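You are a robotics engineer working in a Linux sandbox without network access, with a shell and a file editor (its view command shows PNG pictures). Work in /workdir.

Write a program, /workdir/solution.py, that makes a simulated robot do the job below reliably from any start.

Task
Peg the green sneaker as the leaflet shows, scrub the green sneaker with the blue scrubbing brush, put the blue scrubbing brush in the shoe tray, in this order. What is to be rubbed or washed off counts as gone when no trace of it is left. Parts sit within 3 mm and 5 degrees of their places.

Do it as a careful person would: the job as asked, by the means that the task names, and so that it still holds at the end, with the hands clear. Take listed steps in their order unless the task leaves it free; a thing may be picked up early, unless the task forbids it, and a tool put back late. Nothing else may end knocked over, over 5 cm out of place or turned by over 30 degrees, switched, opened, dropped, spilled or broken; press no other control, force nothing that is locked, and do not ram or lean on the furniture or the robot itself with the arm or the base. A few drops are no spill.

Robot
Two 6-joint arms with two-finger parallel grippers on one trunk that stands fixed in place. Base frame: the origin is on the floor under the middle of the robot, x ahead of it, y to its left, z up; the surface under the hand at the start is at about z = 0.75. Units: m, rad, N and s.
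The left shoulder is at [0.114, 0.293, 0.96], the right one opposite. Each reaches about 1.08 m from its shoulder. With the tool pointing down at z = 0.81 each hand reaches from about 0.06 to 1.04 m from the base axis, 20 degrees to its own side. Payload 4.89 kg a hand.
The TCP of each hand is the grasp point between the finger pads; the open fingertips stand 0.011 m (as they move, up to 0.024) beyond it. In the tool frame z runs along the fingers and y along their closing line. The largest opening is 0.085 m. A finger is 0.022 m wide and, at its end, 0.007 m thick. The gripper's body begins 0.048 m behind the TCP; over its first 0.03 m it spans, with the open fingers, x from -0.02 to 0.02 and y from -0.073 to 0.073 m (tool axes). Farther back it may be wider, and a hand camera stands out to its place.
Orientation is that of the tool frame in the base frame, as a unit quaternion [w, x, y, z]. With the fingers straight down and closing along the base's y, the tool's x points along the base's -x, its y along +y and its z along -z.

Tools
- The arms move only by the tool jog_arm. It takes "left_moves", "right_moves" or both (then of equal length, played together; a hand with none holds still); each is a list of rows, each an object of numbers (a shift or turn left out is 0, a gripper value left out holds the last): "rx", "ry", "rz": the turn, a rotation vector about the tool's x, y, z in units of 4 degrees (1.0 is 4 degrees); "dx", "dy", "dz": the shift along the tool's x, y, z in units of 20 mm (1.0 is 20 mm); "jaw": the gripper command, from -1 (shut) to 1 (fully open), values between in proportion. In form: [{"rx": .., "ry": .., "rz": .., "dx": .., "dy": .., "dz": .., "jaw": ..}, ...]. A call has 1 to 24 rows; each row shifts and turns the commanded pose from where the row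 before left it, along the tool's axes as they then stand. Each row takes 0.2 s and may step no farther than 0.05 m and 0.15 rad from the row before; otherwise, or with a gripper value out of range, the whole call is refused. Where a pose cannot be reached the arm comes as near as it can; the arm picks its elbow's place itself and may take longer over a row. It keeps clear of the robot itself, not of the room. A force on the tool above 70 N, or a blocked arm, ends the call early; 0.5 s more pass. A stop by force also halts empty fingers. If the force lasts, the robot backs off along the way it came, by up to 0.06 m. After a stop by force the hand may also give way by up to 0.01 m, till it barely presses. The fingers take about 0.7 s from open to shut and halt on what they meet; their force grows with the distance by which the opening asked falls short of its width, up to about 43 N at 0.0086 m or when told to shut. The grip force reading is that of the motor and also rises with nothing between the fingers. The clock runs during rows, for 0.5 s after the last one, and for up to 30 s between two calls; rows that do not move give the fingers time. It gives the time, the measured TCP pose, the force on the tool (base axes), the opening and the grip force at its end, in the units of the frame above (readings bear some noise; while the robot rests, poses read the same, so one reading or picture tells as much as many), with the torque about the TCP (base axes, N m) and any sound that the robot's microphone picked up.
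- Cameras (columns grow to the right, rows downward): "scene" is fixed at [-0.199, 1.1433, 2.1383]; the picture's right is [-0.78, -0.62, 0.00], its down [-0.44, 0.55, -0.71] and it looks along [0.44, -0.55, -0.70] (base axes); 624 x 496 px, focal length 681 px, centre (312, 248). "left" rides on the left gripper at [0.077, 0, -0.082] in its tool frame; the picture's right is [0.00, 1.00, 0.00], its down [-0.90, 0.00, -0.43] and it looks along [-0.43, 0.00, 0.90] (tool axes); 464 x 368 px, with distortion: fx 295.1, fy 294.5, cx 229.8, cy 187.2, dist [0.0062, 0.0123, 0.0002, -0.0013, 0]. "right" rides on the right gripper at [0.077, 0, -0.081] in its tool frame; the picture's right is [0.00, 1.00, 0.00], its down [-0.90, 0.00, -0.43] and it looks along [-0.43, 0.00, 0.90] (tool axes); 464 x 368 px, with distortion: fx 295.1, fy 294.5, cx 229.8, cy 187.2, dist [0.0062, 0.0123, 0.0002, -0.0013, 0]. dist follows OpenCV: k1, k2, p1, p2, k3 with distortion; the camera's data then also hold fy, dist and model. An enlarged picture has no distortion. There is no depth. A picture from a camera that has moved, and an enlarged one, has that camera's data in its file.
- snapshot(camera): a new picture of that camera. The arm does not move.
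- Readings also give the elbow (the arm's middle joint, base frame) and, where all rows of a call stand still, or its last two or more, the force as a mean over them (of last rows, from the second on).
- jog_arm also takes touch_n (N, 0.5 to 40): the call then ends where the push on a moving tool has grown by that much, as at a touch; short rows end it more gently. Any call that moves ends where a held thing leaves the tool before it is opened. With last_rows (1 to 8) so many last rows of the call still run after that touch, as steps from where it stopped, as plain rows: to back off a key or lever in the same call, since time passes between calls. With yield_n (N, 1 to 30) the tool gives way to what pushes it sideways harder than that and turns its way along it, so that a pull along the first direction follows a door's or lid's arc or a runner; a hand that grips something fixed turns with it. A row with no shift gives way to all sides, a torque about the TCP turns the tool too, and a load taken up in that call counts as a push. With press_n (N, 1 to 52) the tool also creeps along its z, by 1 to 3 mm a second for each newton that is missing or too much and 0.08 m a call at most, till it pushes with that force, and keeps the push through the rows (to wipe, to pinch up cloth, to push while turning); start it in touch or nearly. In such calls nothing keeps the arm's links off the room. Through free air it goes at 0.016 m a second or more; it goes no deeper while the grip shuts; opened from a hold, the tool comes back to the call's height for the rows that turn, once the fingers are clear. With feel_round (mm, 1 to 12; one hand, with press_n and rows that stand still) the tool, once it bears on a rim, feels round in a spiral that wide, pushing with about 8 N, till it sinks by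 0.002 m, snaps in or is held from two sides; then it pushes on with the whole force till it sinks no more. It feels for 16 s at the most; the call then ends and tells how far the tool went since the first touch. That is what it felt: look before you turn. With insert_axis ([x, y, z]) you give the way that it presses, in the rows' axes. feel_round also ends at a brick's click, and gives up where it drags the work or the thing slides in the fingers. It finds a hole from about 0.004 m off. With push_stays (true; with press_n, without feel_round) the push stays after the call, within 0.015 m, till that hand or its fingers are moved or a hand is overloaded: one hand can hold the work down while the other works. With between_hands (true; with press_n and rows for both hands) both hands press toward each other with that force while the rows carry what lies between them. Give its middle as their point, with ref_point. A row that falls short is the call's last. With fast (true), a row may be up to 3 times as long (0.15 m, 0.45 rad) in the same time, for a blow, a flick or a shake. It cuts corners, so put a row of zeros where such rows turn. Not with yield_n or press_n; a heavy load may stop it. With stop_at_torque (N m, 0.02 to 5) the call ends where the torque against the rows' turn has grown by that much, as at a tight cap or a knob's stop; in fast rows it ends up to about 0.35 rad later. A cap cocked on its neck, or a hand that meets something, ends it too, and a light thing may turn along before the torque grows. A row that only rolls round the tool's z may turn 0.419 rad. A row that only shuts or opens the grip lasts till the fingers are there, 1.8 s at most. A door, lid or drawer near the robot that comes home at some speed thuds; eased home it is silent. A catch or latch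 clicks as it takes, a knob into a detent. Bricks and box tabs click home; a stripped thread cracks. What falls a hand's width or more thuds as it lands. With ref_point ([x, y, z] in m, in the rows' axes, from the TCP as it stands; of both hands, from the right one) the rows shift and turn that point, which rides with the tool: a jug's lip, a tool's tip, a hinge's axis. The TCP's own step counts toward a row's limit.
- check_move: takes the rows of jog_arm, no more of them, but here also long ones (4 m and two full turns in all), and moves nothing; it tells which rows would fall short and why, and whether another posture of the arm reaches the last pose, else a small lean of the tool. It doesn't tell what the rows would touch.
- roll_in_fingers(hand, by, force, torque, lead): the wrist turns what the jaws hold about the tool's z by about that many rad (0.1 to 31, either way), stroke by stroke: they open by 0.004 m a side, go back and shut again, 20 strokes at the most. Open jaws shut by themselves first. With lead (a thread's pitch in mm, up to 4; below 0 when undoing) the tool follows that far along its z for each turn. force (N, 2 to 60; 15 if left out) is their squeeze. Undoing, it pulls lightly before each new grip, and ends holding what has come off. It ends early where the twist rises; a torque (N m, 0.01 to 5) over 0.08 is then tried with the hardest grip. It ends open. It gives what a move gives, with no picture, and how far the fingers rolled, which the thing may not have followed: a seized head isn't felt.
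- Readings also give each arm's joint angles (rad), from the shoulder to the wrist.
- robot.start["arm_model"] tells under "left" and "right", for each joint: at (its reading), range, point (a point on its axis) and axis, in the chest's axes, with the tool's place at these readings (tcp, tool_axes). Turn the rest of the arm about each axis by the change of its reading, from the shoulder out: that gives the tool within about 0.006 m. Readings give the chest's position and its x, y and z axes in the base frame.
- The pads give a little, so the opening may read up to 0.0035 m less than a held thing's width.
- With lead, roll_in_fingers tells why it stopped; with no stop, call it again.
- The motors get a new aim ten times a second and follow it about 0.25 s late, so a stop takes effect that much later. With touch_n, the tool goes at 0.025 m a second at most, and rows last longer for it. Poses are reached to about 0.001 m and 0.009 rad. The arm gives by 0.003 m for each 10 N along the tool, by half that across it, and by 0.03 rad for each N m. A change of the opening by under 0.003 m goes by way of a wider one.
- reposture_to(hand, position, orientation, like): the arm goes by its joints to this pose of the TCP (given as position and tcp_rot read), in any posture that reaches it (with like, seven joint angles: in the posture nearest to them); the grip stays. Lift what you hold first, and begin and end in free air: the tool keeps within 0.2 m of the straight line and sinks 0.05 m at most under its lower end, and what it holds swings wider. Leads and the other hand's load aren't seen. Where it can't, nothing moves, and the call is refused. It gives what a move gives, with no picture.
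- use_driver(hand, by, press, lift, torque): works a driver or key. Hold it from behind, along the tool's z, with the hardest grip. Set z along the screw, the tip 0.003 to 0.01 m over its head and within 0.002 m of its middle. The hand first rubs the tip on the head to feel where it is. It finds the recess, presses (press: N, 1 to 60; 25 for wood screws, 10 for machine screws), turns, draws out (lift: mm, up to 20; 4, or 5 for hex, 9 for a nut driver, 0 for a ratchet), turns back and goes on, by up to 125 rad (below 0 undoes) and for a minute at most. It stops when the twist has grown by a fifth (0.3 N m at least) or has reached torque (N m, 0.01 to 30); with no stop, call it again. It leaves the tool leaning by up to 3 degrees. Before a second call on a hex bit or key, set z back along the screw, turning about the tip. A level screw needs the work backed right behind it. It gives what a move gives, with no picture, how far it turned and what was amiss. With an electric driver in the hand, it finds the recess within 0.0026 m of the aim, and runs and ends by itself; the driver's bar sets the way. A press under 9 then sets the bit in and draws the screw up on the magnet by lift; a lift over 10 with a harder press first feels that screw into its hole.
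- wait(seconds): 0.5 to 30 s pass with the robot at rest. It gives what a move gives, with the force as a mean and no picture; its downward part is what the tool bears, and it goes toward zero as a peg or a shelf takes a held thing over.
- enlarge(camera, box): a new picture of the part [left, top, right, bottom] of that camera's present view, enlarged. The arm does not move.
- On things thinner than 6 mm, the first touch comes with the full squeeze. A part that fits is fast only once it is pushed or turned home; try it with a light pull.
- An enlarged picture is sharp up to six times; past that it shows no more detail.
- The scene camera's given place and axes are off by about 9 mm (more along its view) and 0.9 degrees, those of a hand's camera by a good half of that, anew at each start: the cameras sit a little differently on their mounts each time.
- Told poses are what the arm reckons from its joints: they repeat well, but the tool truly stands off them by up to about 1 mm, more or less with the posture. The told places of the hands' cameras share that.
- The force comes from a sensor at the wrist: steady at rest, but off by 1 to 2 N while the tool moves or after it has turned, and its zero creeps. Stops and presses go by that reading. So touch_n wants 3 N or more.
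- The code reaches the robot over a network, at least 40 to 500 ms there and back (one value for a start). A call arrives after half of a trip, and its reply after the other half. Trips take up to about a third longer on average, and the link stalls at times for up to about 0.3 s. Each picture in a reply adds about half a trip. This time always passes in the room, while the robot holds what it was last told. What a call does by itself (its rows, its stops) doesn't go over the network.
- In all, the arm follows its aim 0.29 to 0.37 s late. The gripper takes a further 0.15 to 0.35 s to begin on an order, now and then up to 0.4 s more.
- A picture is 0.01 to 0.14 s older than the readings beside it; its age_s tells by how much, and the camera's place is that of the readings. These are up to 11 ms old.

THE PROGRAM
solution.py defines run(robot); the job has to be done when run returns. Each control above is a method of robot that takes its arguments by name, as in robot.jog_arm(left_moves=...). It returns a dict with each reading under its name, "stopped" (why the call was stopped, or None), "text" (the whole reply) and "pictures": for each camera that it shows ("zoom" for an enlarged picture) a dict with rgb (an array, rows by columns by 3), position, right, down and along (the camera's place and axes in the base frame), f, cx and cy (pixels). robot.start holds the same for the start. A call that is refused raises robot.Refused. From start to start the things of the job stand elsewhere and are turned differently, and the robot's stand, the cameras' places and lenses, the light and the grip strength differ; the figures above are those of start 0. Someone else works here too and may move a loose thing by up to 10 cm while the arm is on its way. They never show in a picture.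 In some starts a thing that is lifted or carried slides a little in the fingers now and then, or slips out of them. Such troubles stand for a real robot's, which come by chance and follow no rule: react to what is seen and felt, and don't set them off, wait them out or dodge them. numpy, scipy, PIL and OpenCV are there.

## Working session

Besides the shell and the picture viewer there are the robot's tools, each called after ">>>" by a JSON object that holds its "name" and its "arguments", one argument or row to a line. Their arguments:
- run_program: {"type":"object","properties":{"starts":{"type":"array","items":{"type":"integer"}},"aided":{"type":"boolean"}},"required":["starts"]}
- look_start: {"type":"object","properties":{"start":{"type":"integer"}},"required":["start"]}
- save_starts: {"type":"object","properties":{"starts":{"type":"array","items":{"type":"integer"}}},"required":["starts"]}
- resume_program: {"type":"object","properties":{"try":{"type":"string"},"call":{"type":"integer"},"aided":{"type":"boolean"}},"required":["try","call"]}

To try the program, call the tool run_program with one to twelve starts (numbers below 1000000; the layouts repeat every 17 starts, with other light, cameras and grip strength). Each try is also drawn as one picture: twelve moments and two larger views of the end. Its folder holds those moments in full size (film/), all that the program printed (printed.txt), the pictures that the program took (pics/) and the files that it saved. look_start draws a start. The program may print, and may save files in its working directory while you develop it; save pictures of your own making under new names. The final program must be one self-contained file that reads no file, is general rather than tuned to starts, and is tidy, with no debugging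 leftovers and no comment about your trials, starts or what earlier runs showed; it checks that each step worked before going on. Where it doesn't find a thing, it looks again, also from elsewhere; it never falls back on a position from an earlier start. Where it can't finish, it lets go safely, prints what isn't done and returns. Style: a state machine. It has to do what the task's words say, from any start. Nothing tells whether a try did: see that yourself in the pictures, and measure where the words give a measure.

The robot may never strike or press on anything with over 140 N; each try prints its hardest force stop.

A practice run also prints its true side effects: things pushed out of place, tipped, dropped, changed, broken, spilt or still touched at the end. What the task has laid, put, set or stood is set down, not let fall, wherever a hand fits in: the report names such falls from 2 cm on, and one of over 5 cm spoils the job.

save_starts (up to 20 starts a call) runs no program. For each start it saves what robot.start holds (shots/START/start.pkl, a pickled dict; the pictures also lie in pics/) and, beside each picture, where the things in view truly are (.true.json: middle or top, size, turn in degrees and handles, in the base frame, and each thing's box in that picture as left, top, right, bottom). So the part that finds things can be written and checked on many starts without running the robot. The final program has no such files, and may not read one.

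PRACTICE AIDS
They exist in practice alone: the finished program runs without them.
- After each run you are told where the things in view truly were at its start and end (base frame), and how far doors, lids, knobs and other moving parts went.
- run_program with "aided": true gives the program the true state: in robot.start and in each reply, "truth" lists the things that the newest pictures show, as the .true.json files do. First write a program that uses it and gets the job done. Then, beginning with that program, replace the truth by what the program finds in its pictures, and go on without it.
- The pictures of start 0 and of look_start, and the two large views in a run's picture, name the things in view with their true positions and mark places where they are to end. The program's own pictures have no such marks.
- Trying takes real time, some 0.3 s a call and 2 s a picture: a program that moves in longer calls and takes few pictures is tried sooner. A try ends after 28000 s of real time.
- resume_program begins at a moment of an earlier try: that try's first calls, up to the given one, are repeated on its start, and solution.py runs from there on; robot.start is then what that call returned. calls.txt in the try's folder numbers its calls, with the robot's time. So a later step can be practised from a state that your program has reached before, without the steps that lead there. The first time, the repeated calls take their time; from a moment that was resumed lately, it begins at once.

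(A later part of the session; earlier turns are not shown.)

```bash
cd /workdir/dev; wc -l src/*.py; cat src/a_head.py; cat src/d_hand.py
```

```text
   88 src/a_head.py
  109 src/b_shapes.py
  209 src/c_vision.py
  132 src/d_hand.py
  367 src/e_job.py
  905 total
"""Peg the green sneaker in its cradle, scrub it, and lay the brush in the shoe tray.

Lengths are in millimetres and angles in degrees; a pose is a 4 x 4 matrix in the base frame.
Things are found by fitting their outlines to the pictures of the two hand cameras.
"""
import itertools
from collections import Counter, namedtuple

import cv2
import numpy as np
from numpy.linalg import inv, norm
from scipy.optimize import least_squares
from scipy.spatial.transform import Rotation

TABLE = 750.0


# ---------------------------------------------------------------- poses

def frame(rotation, position):
    pose = np.eye(4)
    pose[:3, :3], pose[:3, 3] = rotation, position
    return pose


def shift(x=0.0, y=0.0, z=0.0):
    return frame(np.eye(3), (x, y, z))


def twist(step):
    """The pose of a shift step[:3] and a rotation vector step[3:]."""
    return frame(Rotation.from_rotvec(step[3:], degrees=True).as_matrix(), step[:3])


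def untwist(pose):
    return np.r_[pose[:3, 3], Rotation.from_matrix(pose[:3, :3]).as_rotvec(degrees=True)]


def turn(x=0.0, y=0.0, z=0.0):
    return twist(np.array([0, 0, 0, x, y, z], float))


def down(heading=0.0, lean=0.0, roll=0.0):
    """Fingers down and closing across the heading; a lean brings the wrist back."""
    return turn(z=heading) @ turn(x=roll) @ turn(y=180 - lean)


def spot(pose):
    return shift(*pose[:3, 3])


def yaw_of(pose):
    return np.degrees(np.arctan2(pose[1, 0], pose[0, 0]))


def tilt_of(pose):
    return np.degrees(np.arccos(np.clip(pose[2, 2], -1, 1)))


def wrap(angle, middle=0.0, period=360.0):
    return (angle - middle + period / 2) % period + middle - period / 2


def apply(pose, points):
    return np.asarray(points, float) @ pose[:3, :3].T + pose[:3, 3]


def apart(a, b):
    """The level distance between two poses."""
    return norm(a[:2, 3] - b[:2, 3])


def resample(path, step):
    """The rows of a path, with more between them wherever they lie over a step apart."""
    path = np.asarray(path, float)
    pieces = [np.linspace(a, b, int(norm(b - a) / step) + 1, endpoint=False) for a, b in zip(path, path[1:])]
    return np.concatenate([*pieces, path[-1:]])


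def box(x, y, z):
    return np.array(list(itertools.product(x, y, z)), float)


def ring(x, y, z, radius, count=16):
    angle = np.linspace(0, 2 * np.pi, count + 1)
    return np.c_[x + radius * np.cos(angle), y + radius * np.sin(angle), np.full(count + 1, z)]


# ---------------------------------------------------------------- moving

CLEAR = 950.0   # an empty hand passes over the things on the table at this height
OPEN = 85.0


class Setback(Exception):
    """A step didn't work out."""


def heading_of(tool):
    return np.degrees(np.arctan2(-tool[0, 1], tool[1, 1]))


def at_height(tool, z):
    return shift(z=z - tool[2, 3]) @ tool


def rows_along(poses, step, swing):
    """Rows of jog_arm that go straight from pose to pose."""
    rows = []
    for a, b in zip(poses, poses[1:]):
        way = untwist(inv(a) @ b)
        count = int(max(norm(way[:3]) / step, norm(way[3:]) / swing)) + 1
        for index in range(count):
            along = Rotation.from_rotvec(-way[3:] * index / count, degrees=True).apply(way[:3])
            values = np.r_[along / 20, way[3:] / 4] / count
            rows.append(dict(zip(("dx", "dy", "dz", "rx", "ry", "rz"), values.tolist())))
    return rows


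class Hand:
    """One arm with its gripper and camera."""

    def __init__(self, robot, side):
        self.robot, self.side = robot, side
        self.read(robot.start)
        self.aim = self.pose
        self.mount = inv(self.pose) @ camera_pose(robot.start["pictures"][side])
        self.correction = np.eye(4)
        self.calibrated = False
        self.holding = False

    def read(self, reply):
        w, x, y, z = reply[self.side + "_tcp_rot"]
        self.pose = frame(Rotation.from_quat([x, y, z, w]).as_matrix(),
                          1000 * np.asarray(reply[self.side + "_position"]))
        self.gap = 1000 * reply[self.side + "_finger_gap"]

    def jog(self, rows, **options):
        """Play rows; returns why they were stopped, if they were."""
        for first in range(0, len(rows), 24):
            reply = self.robot.jog_arm(**{self.side + "_moves": rows[first:first + 24]}, **options)
            self.read(reply)
            if self.holding and self.gap < 6:
                self.aim, self.holding = self.pose, False
                raise Setback(f"the {self.side} hand lost what it held")
            if reply["stopped"]:
                return reply["stopped"]
        return None

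    def reaches(self, *goals):
        rows = rows_along([self.aim, *goals], 2000, 90)
        return "fall short" not in self.robot.check_move(**{self.side + "_moves": rows})["text"]

    def move(self, *goals, step=45.0, strict=True):
        """Go through free air along straight lines."""
        for _ in range(2):
            stopped = self.jog(rows_along([self.aim, *goals], step, 2 + step / 7.5))
            off = untwist(inv(goals[-1]) @ self.pose)
            if not stopped and norm(off[:3]) < 4 and norm(off[3:]) < 2.5:
                self.aim = goals[-1] @ twist(0.3 * off)
                return
            self.aim, goals = self.pose, goals[-1:]
            if stopped:
                raise Setback(stopped)
        if strict:
            raise Setback(f"the {self.side} hand can't get where it has to")

    def travel(self, goal, height=CLEAR, **options):
        """Go up to a safe height, across, and down to the goal."""
        start, end = (at_height(pose, max(pose[2, 3], height)) for pose in (self.aim, goal))
        way = [start] if self.aim[2, 3] < height - 3 else []
        if abs(heading_of(start) - heading_of(end)) > 150:
            way.append(shift(*(start + end)[:3, 3] / 2) @ down((heading_of(start) + heading_of(end)) / 2))
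        self.move(*way, *([end] if goal[2, 3] < height - 3 else []), goal, **options)

    def touch(self, goal, force=4.0, step=5.0):
        """Go slowly till something is met; returns how far short of the goal that was."""
        self.jog(rows_along([self.aim, goal], step, 2), touch_n=force)
        self.aim = self.pose
        return norm(self.pose[:3, 3] - goal[:3, 3])

    def press(self, rows, force, **options):
        stopped = self.jog(rows, press_n=force, **options)
        self.aim = self.pose
        return stopped

    def open(self, width):
        self.holding = False
        self.jog([{"jaw": 2 * width / OPEN - 1}])

    def grip(self, least, most):
        """Shut the fingers on something of a known width."""
        self.jog([{"jaw": -1.0}])
        if not least < self.gap < most:
            self.open(min(OPEN, most + 8))
            raise Setback(f"the {self.side} hand gripped {self.gap:.0f} mm of nothing known")
        self.holding = True

    def viewpoint(self, target, distance, heading=0.0, lean=0.0, roll=0.0):
        """The pose from which a place lies in the part of the picture that the fingers leave free."""
        tool = down(heading, lean, roll)
        sight = tool @ self.mount @ turn(x=12) @ shift(z=distance)
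        return shift(*(target[:3, 3] - sight[:3, 3])) @ tool

    def look(self, hidden=()):
        picture = self.robot.snapshot(camera=self.side)["pictures"][self.side]
        return View(picture, self.correction, self.mount, self.gap, hidden)

    def look_at(self, target, *viewpoint, hidden=()):
        self.travel(self.viewpoint(target, *viewpoint), strict=False)
        return self.look(hidden)

    def calibrate(self, tour):
        """Learn how the camera sits on its mount from a tour of viewpoints."""
        self.correction, matches = calibrate([self.look_at(*stop) for stop in tour])
        if matches < 100:
            raise Setback(f"the {self.side} camera's pictures have too little in common")
        self.calibrated = True
```

```bash
cd /workdir/dev; cat src/e_job.py; cat hook.py; cat build.py
```

```text
# ---------------------------------------------------------------- the job

# Where on the table to look first.
TRAY_AREA, CRADLE_AREA = shift(650, 420, 800), shift(610, 70, 760)
RACK_AREA, BRUSH_AREA = shift(820, 170, 770), shift(570, -420, 760)
SHOULDER = shift(114, 293, 960)
RIGHT_PARK = shift(480, -400, 1080) @ down()
LEFT_PARK = shift(520, 380, 1080) @ down()

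# Viewpoints: place, distance, heading, lean, roll.
LEFT_TOUR = [(TRAY_AREA, 460, 0, -5), (TRAY_AREA, 300, 70, 10), (TRAY_AREA, 290, 0, 22),
             (TRAY_AREA, 300, -70, 10), (RACK_AREA, 300, -80, 0, 12), (RACK_AREA, 300, 0, 15),
             (shift(700, 200, 760), 500, 0, -5)]
RIGHT_TOUR = [(BRUSH_AREA, 480, 0, 0), (BRUSH_AREA, 330, 60, 10), (BRUSH_AREA, 310, 0, 22),
              (BRUSH_AREA, 350, -60, 10), (BRUSH_AREA, 400, 0, -10)]
# Further looks for a thing that isn't seen: shift in x and y, distance as a multiple, heading, lean.
SWEEP = [(0, 0, 1, 0, -5), (-60, 0, 1.2, -30, 0), (0, -130, 1, 0, 0), (0, 130, 1, 0, 0),
         (100, 0, 1, 0, 8), (-130, 0, 1, 0, -10)]

# The leaflet's places in the cradle's frame.
BAR_PLACES = [shift(x, 0, 4) @ turn(z=90) for x in (51, -100)]
SNEAKER_PLACE = shift(0.6, -2.2, 22)
PEG_PLACES = {name: shift(x, y, SOCKET_TOP) for name, (x, y) in SOCKETS.items()}

# The tool's pose in the frame of the thing that it holds.
SNEAKER_GRIP = shift(80, -46, 64) @ turn(x=3) @ down(-4)
HANDLE_GRIP = shift(10, 0, 25) @ down(180)
HEAD_GRIP = shift(BRUSH_HEAD, 0, 42) @ down(180)
HANDOVER = shift(530, -330, 1040) @ turn(x=110) @ down()

# Stations of the brush on the sneaker: x, y, height, lean toward the toe and toward the laces, and
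# how far the head's middle lies heelward of the station. Strokes toward the toe would swing the
# sneaker on the bars, so the forefoot is only pulled over, toward the heel.
PULLS = [[(119, -40, 93, 28, 8, -14), (119, -40, 93, 28, 8, 8), (105, -40, 99, 19, 8, 8), (85, -42, 104, 8, 6, 8),
          (60, -42, 108, 0, 5, 8), (35, -42, 106, -7, 5, 8), (5, -42, 101, -13, 2, 8)],
         [(119, -35, 91, 28, 16, -14), (119, -35, 91, 28, 16, 8), (95, -31, 98, 12, 20, 8), (60, -28, 101, 2, 20, 8),
          (25, -22, 100, -5, 17, 8), (0, -12, 95, -5, 14, 8)]]
# Lanes rubbed to and fro, each with its stroke along the handle and across it.
RUBS = [([(5, -42, 101, -13, 0, 0), (-55, -42, 89, -7, 0, 0), (-100, -42, 83, -10, 0, 0)], (0, 10)),
        ([(-5, -10, 94, -5, 14, 0), (-30, -8, 91, -5, 8, 0), (-70, -12, 88, -7, 3, 0)], (0, 10)),
        ([(-100, -42, 83, -10, 0, 0), (-115, -42, 79, -17, 0, -3), (-128, -42, 74, -28, 0, -8),
          (-132, -42, 71, -33, 0, -8)], (15, 0)),
        ([(-85, 30, 86, -8, 0, 0), (-105, 30, 80, -19, 0, 0), (-120, 30, 74, -32, 0, -2),
          (-127, 29, 68, -40, 0, -4)], (15, 0))]
SCRUB_FORCE = 3.0


def close_to(a, b, distance, angle, period=360.0):
    return apart(a, b) < distance and abs(wrap(yaw_of(a) - yaw_of(b), 0, period)) < angle


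def level(pose, z):
    return shift(*pose[:2, 3], z) @ turn(z=yaw_of(pose))


def facing(tool):
    """Of a grip and its half turn, the one that keeps the wrist near the middle of its range."""
    return tool if -135 < heading_of(tool) < 45 else tool @ turn(z=180)


class Job:
    """The state machine. Each state does one step, checks it and names the next state."""

    def __init__(self, robot):
        self.left, self.right = Hand(robot, "left"), Hand(robot, "right")
        self.cradle, self.sneaker, self.brush = CRADLE_AREA, TRAY_AREA, BRUSH_AREA
        self.tray = None
        self.brush_grip = None

    # -------- finding and taking

    def find(self, hand, shape, near, distance, span=150, wanted=lambda pose: True, count=4, hidden=()):
        """Look, from one viewpoint after another, for things of a shape. Returns them and the view."""
        for x, y, farther, heading, lean in SWEEP:
            target = shift(x, y) @ spot(near)
            view = hand.look_at(target, distance * farther, heading, lean, hidden=hidden)
            found = [pose for pose in detect(view, shape, target, span, count) if wanted(pose)]
            if found:
                return found, view
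        raise Setback("what was looked for wasn't seen")

    def find_cradle(self):
        (self.cradle, *_), view = self.find(self.left, CRADLE, self.cradle, 350)
        return view

    def hover_over(self, hand, shape, pose, grip_for, height, opening):
        """Bring the open hand over a thing and see it there once more. Returns it and the grip."""
        hand.open(opening)
        for _ in range(3):
            hand.travel(shift(z=height) @ grip_for(pose))
            view = hand.look()
            seen, share = fit([view], shape, pose)
            if share >= shape.need and close_to(seen, pose, 8, 5):
                return seen, grip_for(seen)
            found = detect(view, shape, pose, 110)
            if not found:
                break
            pose = min(found, key=lambda other: apart(other, pose))
        raise Setback("the thing is no longer where it was seen")

    def in_hand(self, view, shape, grip, slack):
        """The tool's pose in the frame of what it holds, which may have slid from the given grip."""
        best, most = None, 0.0
        for slide, sink, pitch in itertools.product((0, -8, 8, -16, 16), (0, 6), (0, -10, 10, -20, 20)):
            start = view.tool @ shift(slide, 0, sink) @ turn(y=pitch) @ inv(grip)
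            pose, share = fit([view], shape, start, slack, 5.0, 0.3)
            if share > most + 0.04:
                best, most = pose, share
            if most > 0.8:
                break
        if most < 0.45:
            raise Setback("what the hand holds isn't seen in it")
        return inv(best) @ view.tool

    def seat(self, goal, height):
        """Lower a part from a height over its pins or socket and push it home."""
        hand = self.left
        hand.move(shift(z=height) @ goal, step=15)
        still = {"insert_axis": (-goal[2, :3]).tolist()}
        hand.touch(shift(z=-5) @ goal, 6)
        for radius in (3, 6):
            if 3.5 < hand.pose[2, 3] - goal[2, 3] < 21:
                hand.press([{}] * 4, 12, feel_round=radius, **still)
        if hand.pose[2, 3] - goal[2, 3] > 3.5:
            hand.move(shift(z=height) @ goal, step=10)
            return False
        hand.press([{}] * 6, 12, **still)
        return True

    # -------- states

    def survey(self):
        self.right.travel(RIGHT_PARK)
        self.left.calibrate(LEFT_TOUR)
        return "bars"

    def bars(self):
        """Set a bar on each pair of pins."""
        hand = self.left
        view = self.find_cradle()
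        empty = []
        for place in BAR_PLACES:
            pose, share = fit([view], BAR, self.cradle @ place)
            if share < BAR.need or not close_to(pose, self.cradle @ place, 2.5, 2):
                empty.append(place)
        if not empty:
            return "lay_sneaker"
        filled = [self.cradle @ place for place in BAR_PLACES if not any(place is other for other in empty)]
        bars, view = self.find(hand, BAR, RACK_AREA, 320, count=6,
                               wanted=lambda pose: all(apart(pose, other) > 10 for other in filled))
        pegs = detect(view, PEG, RACK_AREA, 180, 6)

        def grip_for(bar):
            grip = facing(bar @ shift(z=27.5) @ down())
            beside = sorted((place for place in (apply(inv(grip), peg[:3, 3]) for peg in pegs)
                             if abs(place[0]) < 90 and abs(place[1]) < 72), key=lambda place: abs(place[0]))
            if beside:
                x, y, _ = beside[0]
                grip = grip @ shift(x - np.copysign(32.5, x), -np.copysign(2.7, y), 10)
                grip = grip @ turn(x=-np.copysign(4, y)) @ shift(z=-10)
            return grip

        bar, grip = self.hover_over(hand, BAR, min(bars, key=lambda pose: pose[0, 3]), grip_for, 75, 40)
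        hand.move(shift(z=45) @ grip, step=15)
        if hand.touch(grip, 5) > 8:
            raise Setback("the fingers met something over the bar")
        hand.grip(26, 33)
        grip = shift(*apply(inv(hand.pose), bar[:3, 3]) * (1, 0, 1)) @ down()
        hand.move(shift(z=20) @ hand.aim, step=10)
        place = self.cradle @ empty[0]
        hand.travel(shift(z=35) @ place @ grip, 885, step=30)
        for _ in range(3):
            grip = self.in_hand(hand.look(), BAR, grip, (10, 1, 4, 1, 6, 1))
            if self.seat(place @ grip, 20):
                break
        else:
            raise Setback("the bar doesn't go onto its pins")
        hand.open(44)
        hand.move(shift(z=40) @ hand.aim, step=20)
        return "bars"

    def lay_sneaker(self):
        """Lay the sneaker on the bars; take it up again till it lies as the leaflet shows."""
        hand = self.left
        on_bars = apart(self.sneaker, self.cradle) < 60
        shape = SNEAKER._replace(base=TABLE + 22) if on_bars else SNEAKER
        (self.sneaker, *_), view = self.find(hand, shape, at_height(self.sneaker, 840), 300, 180)
        self.tray = self.sneaker if self.tray is None else self.tray
        if on_bars:
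            seen, share = fit([view], CRADLE, self.cradle)
            if share < 0.35 or not close_to(seen, self.cradle, 3, 1):
                self.find_cradle()
        place = self.cradle @ SNEAKER_PLACE
        if close_to(self.sneaker, place, 1.5, 1):
            return "pegs"
        flip = inv(self.sneaker @ SNEAKER_GRIP) @ facing(self.sneaker @ SNEAKER_GRIP)
        _, grip = self.hover_over(hand, shape, self.sneaker, lambda pose: pose @ SNEAKER_GRIP @ flip, 110, OPEN)
        if apart(grip, self.sneaker @ SNEAKER_GRIP) > 4:
            self.sneaker = grip @ flip @ inv(SNEAKER_GRIP)
        self.sneaker = level(self.sneaker, shape.base)
        grip = self.sneaker @ SNEAKER_GRIP @ flip
        hand.move(shift(z=60) @ grip, step=20)
        if hand.touch(grip, 5) > 6:
            raise Setback("the fingers met something over the sneaker")
        hand.grip(62, 80)
        lift = 8 if on_bars and apart(self.sneaker, place) < 10 else 85
        goal = place @ inv(self.sneaker) @ hand.aim @ flip @ self.sneaker_shift @ flip
        self.sneaker = place
        hand.travel(shift(z=min(lift, 45)) @ goal, grip[2, 3] + lift, step=22)
        if hand.touch(shift(z=-10) @ goal, 4) > 18:
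            raise Setback("the sneaker met something over the bars")
        hand.open(OPEN)
        hand.move(shift(z=60) @ hand.aim, step=15)
        return "lay_sneaker"

    sneaker_shift = shift(0, -2.5, 0)

    def pegs(self):
        """Push a peg into each socket."""
        hand = self.left
        view = hand.look_at(self.cradle @ shift(z=60), 330, -10, 15)
        empty = []
        for name, place in PEG_PLACES.items():
            pose, share = fit([view], PEG, self.cradle @ place, (5, 5, 5, 2, 2, 0.01), in_view=0.2)
            if share < 0.35 or norm((pose - self.cradle @ place)[:3, 3]) > 4:
                empty.append(name)
        if not empty:
            return "fetch_brush"
        pegs, _ = self.find(hand, PEG, RACK_AREA @ shift(50), 330, 180, count=6,
                            wanted=lambda pose: all(apart(pose, self.cradle @ place) > 15
                                                    for place in PEG_PLACES.values()))
        peg = max(pegs, key=lambda pose: apart(pose, SHOULDER))
        heading = np.degrees(np.arctan2(*(peg - SHOULDER)[1::-1, 3]))
        for lean in (0, 10, 20, 28):
            grip = shift(z=72) @ down(0, lean)
            if hand.reaches(*(shift(15, 0, z) @ spot(peg) @ turn(z=heading) @ grip for z in (55, 0))):
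                break
        _, goal = self.hover_over(hand, PEG, peg, lambda pose: at_height(spot(pose), PEG.base) @ turn(z=heading) @ grip, 55, 40)
        hand.move(shift(z=30) @ goal, step=15)
        if hand.touch(goal, 5) > 4:
            raise Setback("the fingers met something over the peg")
        hand.grip(18, 25)
        hand.move(shift(z=26) @ hand.aim, step=8)
        hand.move(shift(-50, 0, 0) @ at_height(hand.aim, 985), step=30)
        side = {"heel": 0, "lace": -45, "toe": 0 if lean <= 10 else 180}[empty[0]]
        place = self.cradle @ PEG_PLACES[empty[0]] @ turn(z=side)
        hand.move(at_height(place @ grip, 985), step=30)
        for _ in range(3):
            grip = self.in_hand(hand.look(), PEG, grip, (4, 0.7, 3, 0.7, 5, 0.01))
            hand.move(at_height(place @ grip, hand.aim[2, 3]), step=20)
            if self.seat(place @ grip, 90):
                break
        else:
            raise Setback("the peg doesn't go into its socket")
        hand.open(32)
        hand.move(shift(z=60) @ hand.aim, step=20)
        return "pegs"

    def fetch_brush(self):
        """The right hand takes the brush by its handle and gives its head to the left."""
        left, right = self.left, self.right
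        left.travel(shift(560, 200, 1080) @ down())
        if not right.calibrated:
            right.calibrate(RIGHT_TOUR)
        (self.brush, *_), _ = self.find(right, BRUSH_UP, self.brush, 360, 200)
        self.brush, grip = self.hover_over(right, BRUSH_UP, self.brush, lambda pose: level(pose, TABLE) @ HANDLE_GRIP, 110, 45)
        right.move(shift(z=35) @ grip, step=20)
        if right.touch(shift(z=-10) @ grip, 4) > 14:
            raise Setback("the fingers met something over the brush")
        right.move(shift(z=3) @ right.aim)
        right.grip(14, 27)
        held = inv(right.aim) @ level(self.brush, TABLE)
        right.move(shift(z=40) @ right.aim, step=15)
        right.travel(spot(HANDOVER) @ down(), 1000, step=30)
        right.move(HANDOVER, step=35)
        brush = right.aim @ held @ FLIP
        left.open(70)
        left.move(shift(600, 0, 1100) @ down(), brush @ HEAD_GRIP @ shift(z=-100))
        view = left.look()
        brush, share = max((fit([view], BRUSH_DOWN, brush @ shift(10, 0, 24) @ turn(y=pitch) @ shift(slide - 10, 0, -24), (10, 3, 2, 3, 6, 2))
                            for slide in (0, -12, 12) for pitch in (0, -12, 12)), key=lambda entry: entry[1])
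        if share < 0.5:
            raise Setback("the brush isn't seen in the right hand")
        left.move(brush @ HEAD_GRIP @ shift(z=-30), step=20)
        if left.touch(brush @ HEAD_GRIP, 4) > 5:
            raise Setback("the fingers met something before the brush")
        left.grip(42, 52)
        right.open(50)
        right.move(right.aim @ shift(z=-70), step=25)
        self.brush_grip = HEAD_GRIP
        left.move(shift(600, -50, 1030) @ down(), step=30)
        right.move(RIGHT_PARK)
        return "scrub"

    def station(self, station, stroke=(0, 0), lift=0.0):
        """The tool's pose that puts the bristles on a station of the sneaker."""
        x, y, z, toeward, laceward, off = station
        head = level(self.sneaker, TABLE + 22) @ shift(x, y, z) @ turn(y=toeward) @ turn(x=-laceward) @ turn(z=-90)
        return head @ shift(stroke[0] - BRUSH_HEAD, -stroke[1] - off, lift) @ self.brush_grip

    def check_brush(self):
        self.brush_grip = self.in_hand(self.left.look(), BRUSH_DOWN, self.brush_grip, (8, 1, 3, 2, 6, 3))

    def scrub(self):
        hand = self.left
        for lane in PULLS * 4:
            hand.travel(self.station(lane[0], lift=25), 935, step=35)
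            self.check_brush()
            hand.move(self.station(lane[0], lift=4), step=15)
            hand.press([{}] * 2 + rows_along([self.station(stop) for stop in resample(lane, 13)], 45, 8), SCRUB_FORCE)
        for lane, stroke in RUBS:
            hand.travel(self.station(lane[0], lift=25), 935, step=35)
            self.check_brush()
            hand.move(self.station(lane[0], lift=9), step=15)
            hand.touch(self.station(lane[0], lift=-10), 3, 3)
            stops = [lane[0]] * 4 + list(resample(lane, 3)) + [lane[-1]] * 4
            poses = [self.station(stop, np.multiply(stroke, way)) for stop, way in zip(stops, itertools.cycle((0, 1, 0, -1)))]
            hand.press(rows_along(poses, 45, 8), SCRUB_FORCE)
            hand.move(hand.aim @ shift(z=-25), step=20)
        return "inspect"

    def inspect(self):
        hand = self.left
        for x, side in ((-85, 1), (75, -1)):
            for roll in (-18, 15):
                target = self.sneaker @ shift(x, -10, 85)
                hand.travel(shift(0, 0, 0) @ hand.viewpoint(target, 240, 0, -8, roll) @ shift(0, -75 * side, 0))
                view = hand.look()
                u, v = view.project(target[:3, 3])
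                hand.robot.enlarge(camera="left", box=[int(k) for k in (max(u - 115, 0), max(v - 92, 0), min(u + 115, 464), min(v + 92, 368))])
        return "stow"

    def stow(self):
        """Lay the brush in the middle of the tray."""
        hand = self.left
        hidden = [apply(inv(self.brush_grip), box((-120, 30), (-27, 27), (22, 28)))]
        (self.tray, *_), _ = self.find(hand, TRAY, at_height(self.tray, 760), 430, hidden=hidden)
        place = shift(*self.tray[:2, 3], TABLE + 4) @ turn(z=wrap(yaw_of(self.tray), 180, 180))
        hand.travel(shift(z=50) @ place @ self.brush_grip, step=30)
        self.check_brush()
        hand.move(shift(z=20) @ place @ self.brush_grip, step=15)
        hand.touch(shift(z=-10) @ place @ self.brush_grip, 3, 3)
        hand.open(66)
        hand.move(shift(z=50) @ hand.aim, step=15)
        (self.brush, *_), _ = self.find(hand, BRUSH_DOWN, place, 350)
        hand.travel(LEFT_PARK)
        return "done"

    def run(self):
        state, setbacks, visits = "survey", Counter(), Counter()
        while state != "done":
            try:
                visits[state] += 1
                if visits[state] > 8:
                    print("Not done:", state)
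                    return
                state = getattr(self, state)()
            except Setback as reason:
                print(f"{state}: {reason}")
                setbacks[state] += 1
                if setbacks[state] > 1 or self.left.holding or self.right.holding:
                    print("Not done:", state)
                    return


def run(robot):
    Job(robot).run()


# ======== development hook ========
import pickle, time, sys, traceback
_LOG=open('log.txt','w',buffering=1); _S=dict(n=0,t=0,pic=0,truth=[]); _NAMES=('rest bar','holding peg','green sneaker','blue scrubbing brush','scrubbing cradle','shoe tray')
np.set_printoptions(precision=1,suppress=True,linewidth=200)
def _log(*a): print('%4d %6.1f'%(_S['n'],_S['t']),*a,file=_LOG)
def _pp(P): return '(%.1f %.1f %.1f | yaw %.1f tilt %.1f)'%(*P[:3,3],yaw_of(P),tilt_of(P))
def _sn(shape):
    for k,v in globals().items():
        if isinstance(v,Shape) and v.lines is shape.lines and v.bodies is shape.bodies: return k
    return '?'
class _Robot:
    def __init__(s,r): s._r=r; s.start=r.start; s.Refused=r.Refused
    def __getattr__(s,name):
        f=getattr(s._r,name)
        def call(**kw):
            r=f(**kw); _S['n']+=1; _S['t']=r.get('t',_S['t'])
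            if name in('jog_arm','wait'):
                h='left' if 'left_moves' in kw else 'right'; rows=kw.get(h+'_moves',[]); o={k:(np.round(v,2).tolist() if isinstance(v,list) else v) for k,v in kw.items() if 'moves' not in k}
                known={'stopped','text','t','pictures','truth','chest position','chest axes'}
                extra={k:v for k,v in r.items() if k not in known and not k.startswith(('left','right'))}
                _log('   jog',h[0],len(rows),o or '',rows[0].get('jaw','') if rows else '',np.array(r[h+'_position'])*1000,'F',r[h+'_contact_force'],'M',r[h+'_moment'],'gap',r[h+'_finger_gap'],r[h+'_grip_force'],(r['stopped'] or '')[:110],extra or '')
            elif name=='check_move': _log('   check',r['text'][:60])
            else:
                t=r.get('truth',[]); t=t.get('things',t) if isinstance(t,dict) else t; _S['truth']=[x for x in t if x['name'] in _NAMES and 'centre' in x]
                p=dict(list(r['pictures'].values())[0]); p['rgb']=cv2.imencode('.png',p['rgb'])[1]; _S['last']=p
                if name=='enlarge': pickle.dump(dict(pic=p,truth=_S['truth'],corr=_S['corr'],mount=_S['mount'],gap=_S['gap']),open('z%04d.pkl'%_S['n'],'wb'))
                _log('  ',name,'; '.join('%s %s %s/%s'%(x['name'].split()[-1],[round(1000*c) for c in x['centre']],x.get('yaw'),x.get('tilt')) for x in _S['truth']))
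            return r
        return call
_look=Hand.look
def _look2(s,*a,**k):
    v=_look(s,*a,**k); _S.update(corr=s.correction,mount=s.mount,gap=s.gap)
    pickle.dump(dict(pic=_S['last'],truth=_S['truth'],corr=s.correction,mount=s.mount,gap=s.gap,side=s.side),open('v%04d.pkl'%_S['n'],'wb')); return v
Hand.look=_look2
_fit=fit; _S['quiet']=0
def fit(views,shape,start,*a,**k):
    p,q=_fit(views,shape,start,*a,**k)
    _S.setdefault('fits',[]).append((_S['n'],_sn(shape),start,p,q))
    if not _S['quiet'] or q>=0.5 and _S['quiet']==1: _log('     fit',_sn(shape),_pp(p),'q %.2f'%q,'d',untwist(inv(start)@p))
    return p,q
_detect=detect
def detect(*a,**k):
    _S['quiet']=1; r=_detect(*a,**k); _S['quiet']=0; _log('     detect',_sn(a[1]),len(r)); return r
_ih=Job.in_hand
def _ih2(s,view,shape,grip,*a,**k):
    _S['quiet']=2; n=len(_S['fits'])
    try: g=_ih(s,view,shape,grip,*a,**k)
    finally: _S['quiet']=0; q=max(f[4] for f in _S['fits'][n:])
    _log('     in_hand',_sn(shape),_pp(view.tool@inv(g)),'q %.2f of %d'%(q,len(_S['fits'])-n),'slid',untwist(inv(g)@grip)); return g
Job.in_hand=_ih2
def _wrap(name):
    f=getattr(Job,name)
    def g(s):
        d={k:v for k,v in s.__dict__.items() if k not in('left','right','robot')}
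        for h in('left','right'): d[h]={k:v for k,v in getattr(s,h).__dict__.items() if k!='robot'}
        pickle.dump((name,d),open('state%04d.pkl'%_S['n'],'wb')); _log('STATE',name)
        pickle.dump(_S.get('fits',[]),open('fits.pkl','wb'))
        try: return f(s)
        except Setback as e: _log('SETBACK',e); raise
    setattr(Job,name,g)
for _n in _STATES: _wrap(_n)
def run(robot):
    r=_Robot(robot)
    if _RESUME:
        name,d=pickle.loads(bytes.fromhex(_RESUME)); _S['n']=_CALL
        job=Job.__new__(Job)
        for h in('left','right'):
            H=Hand.__new__(Hand); H.__dict__.update(d.pop(h)); H.robot=r; d[h]=H
        r0=type('R',(),{})(); job.__dict__.update(d); 
        for k,v in _DEFAULTS.items(): job.__dict__.setdefault(k,v)
        job.survey=lambda: _JUMP or name
    else: job=Job(r)
    for k in _STOP: setattr(job,k,lambda:'done')
    try: job.run()
    except Exception: _log(traceback.format_exc()); raise
    finally: pickle.dump(_S.get('fits',[]),open('fits.pkl','wb')); _log('END')
"""build.py [final] [resume=run:call] [stop=state,..] [jump=state]"""
import sys,glob,re
src=''.join(open(f).read() for f in sorted(glob.glob('/workdir/dev/src/*.py')))
A=dict((a.split('=')+[''])[:2] for a in sys.argv[1:])
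if 'final' not in A:
    job=src[src.index('    # -------- states'):]
    states=[n for n in re.findall(r'    def (\w+)\(self\):',job) if re.search(r'"%s"'%n,src)]
    blob,call='',0
    if 'resume' in A:
        run,call=A['resume'].split(':'); call=int(call); blob=open('/workdir/runs/%s/state%04d.pkl'%(run,call),'rb').read().hex()
    src+='\n_STATES=%r\n_RESUME=%r\n_CALL=%r\n_STOP=%r\n_JUMP=%r\n_DEFAULTS=%s\n'%(states,blob,call,[s for s in A.get('stop','').split(',') if s],A.get('jump'),A.get('defaults','{}'))+open('/workdir/dev/hook.py').read()
    print(states)
open('/workdir/solution.py','w').write(src); compile(src,'solution.py','exec'); print(len(src.splitlines()),'lines')
```

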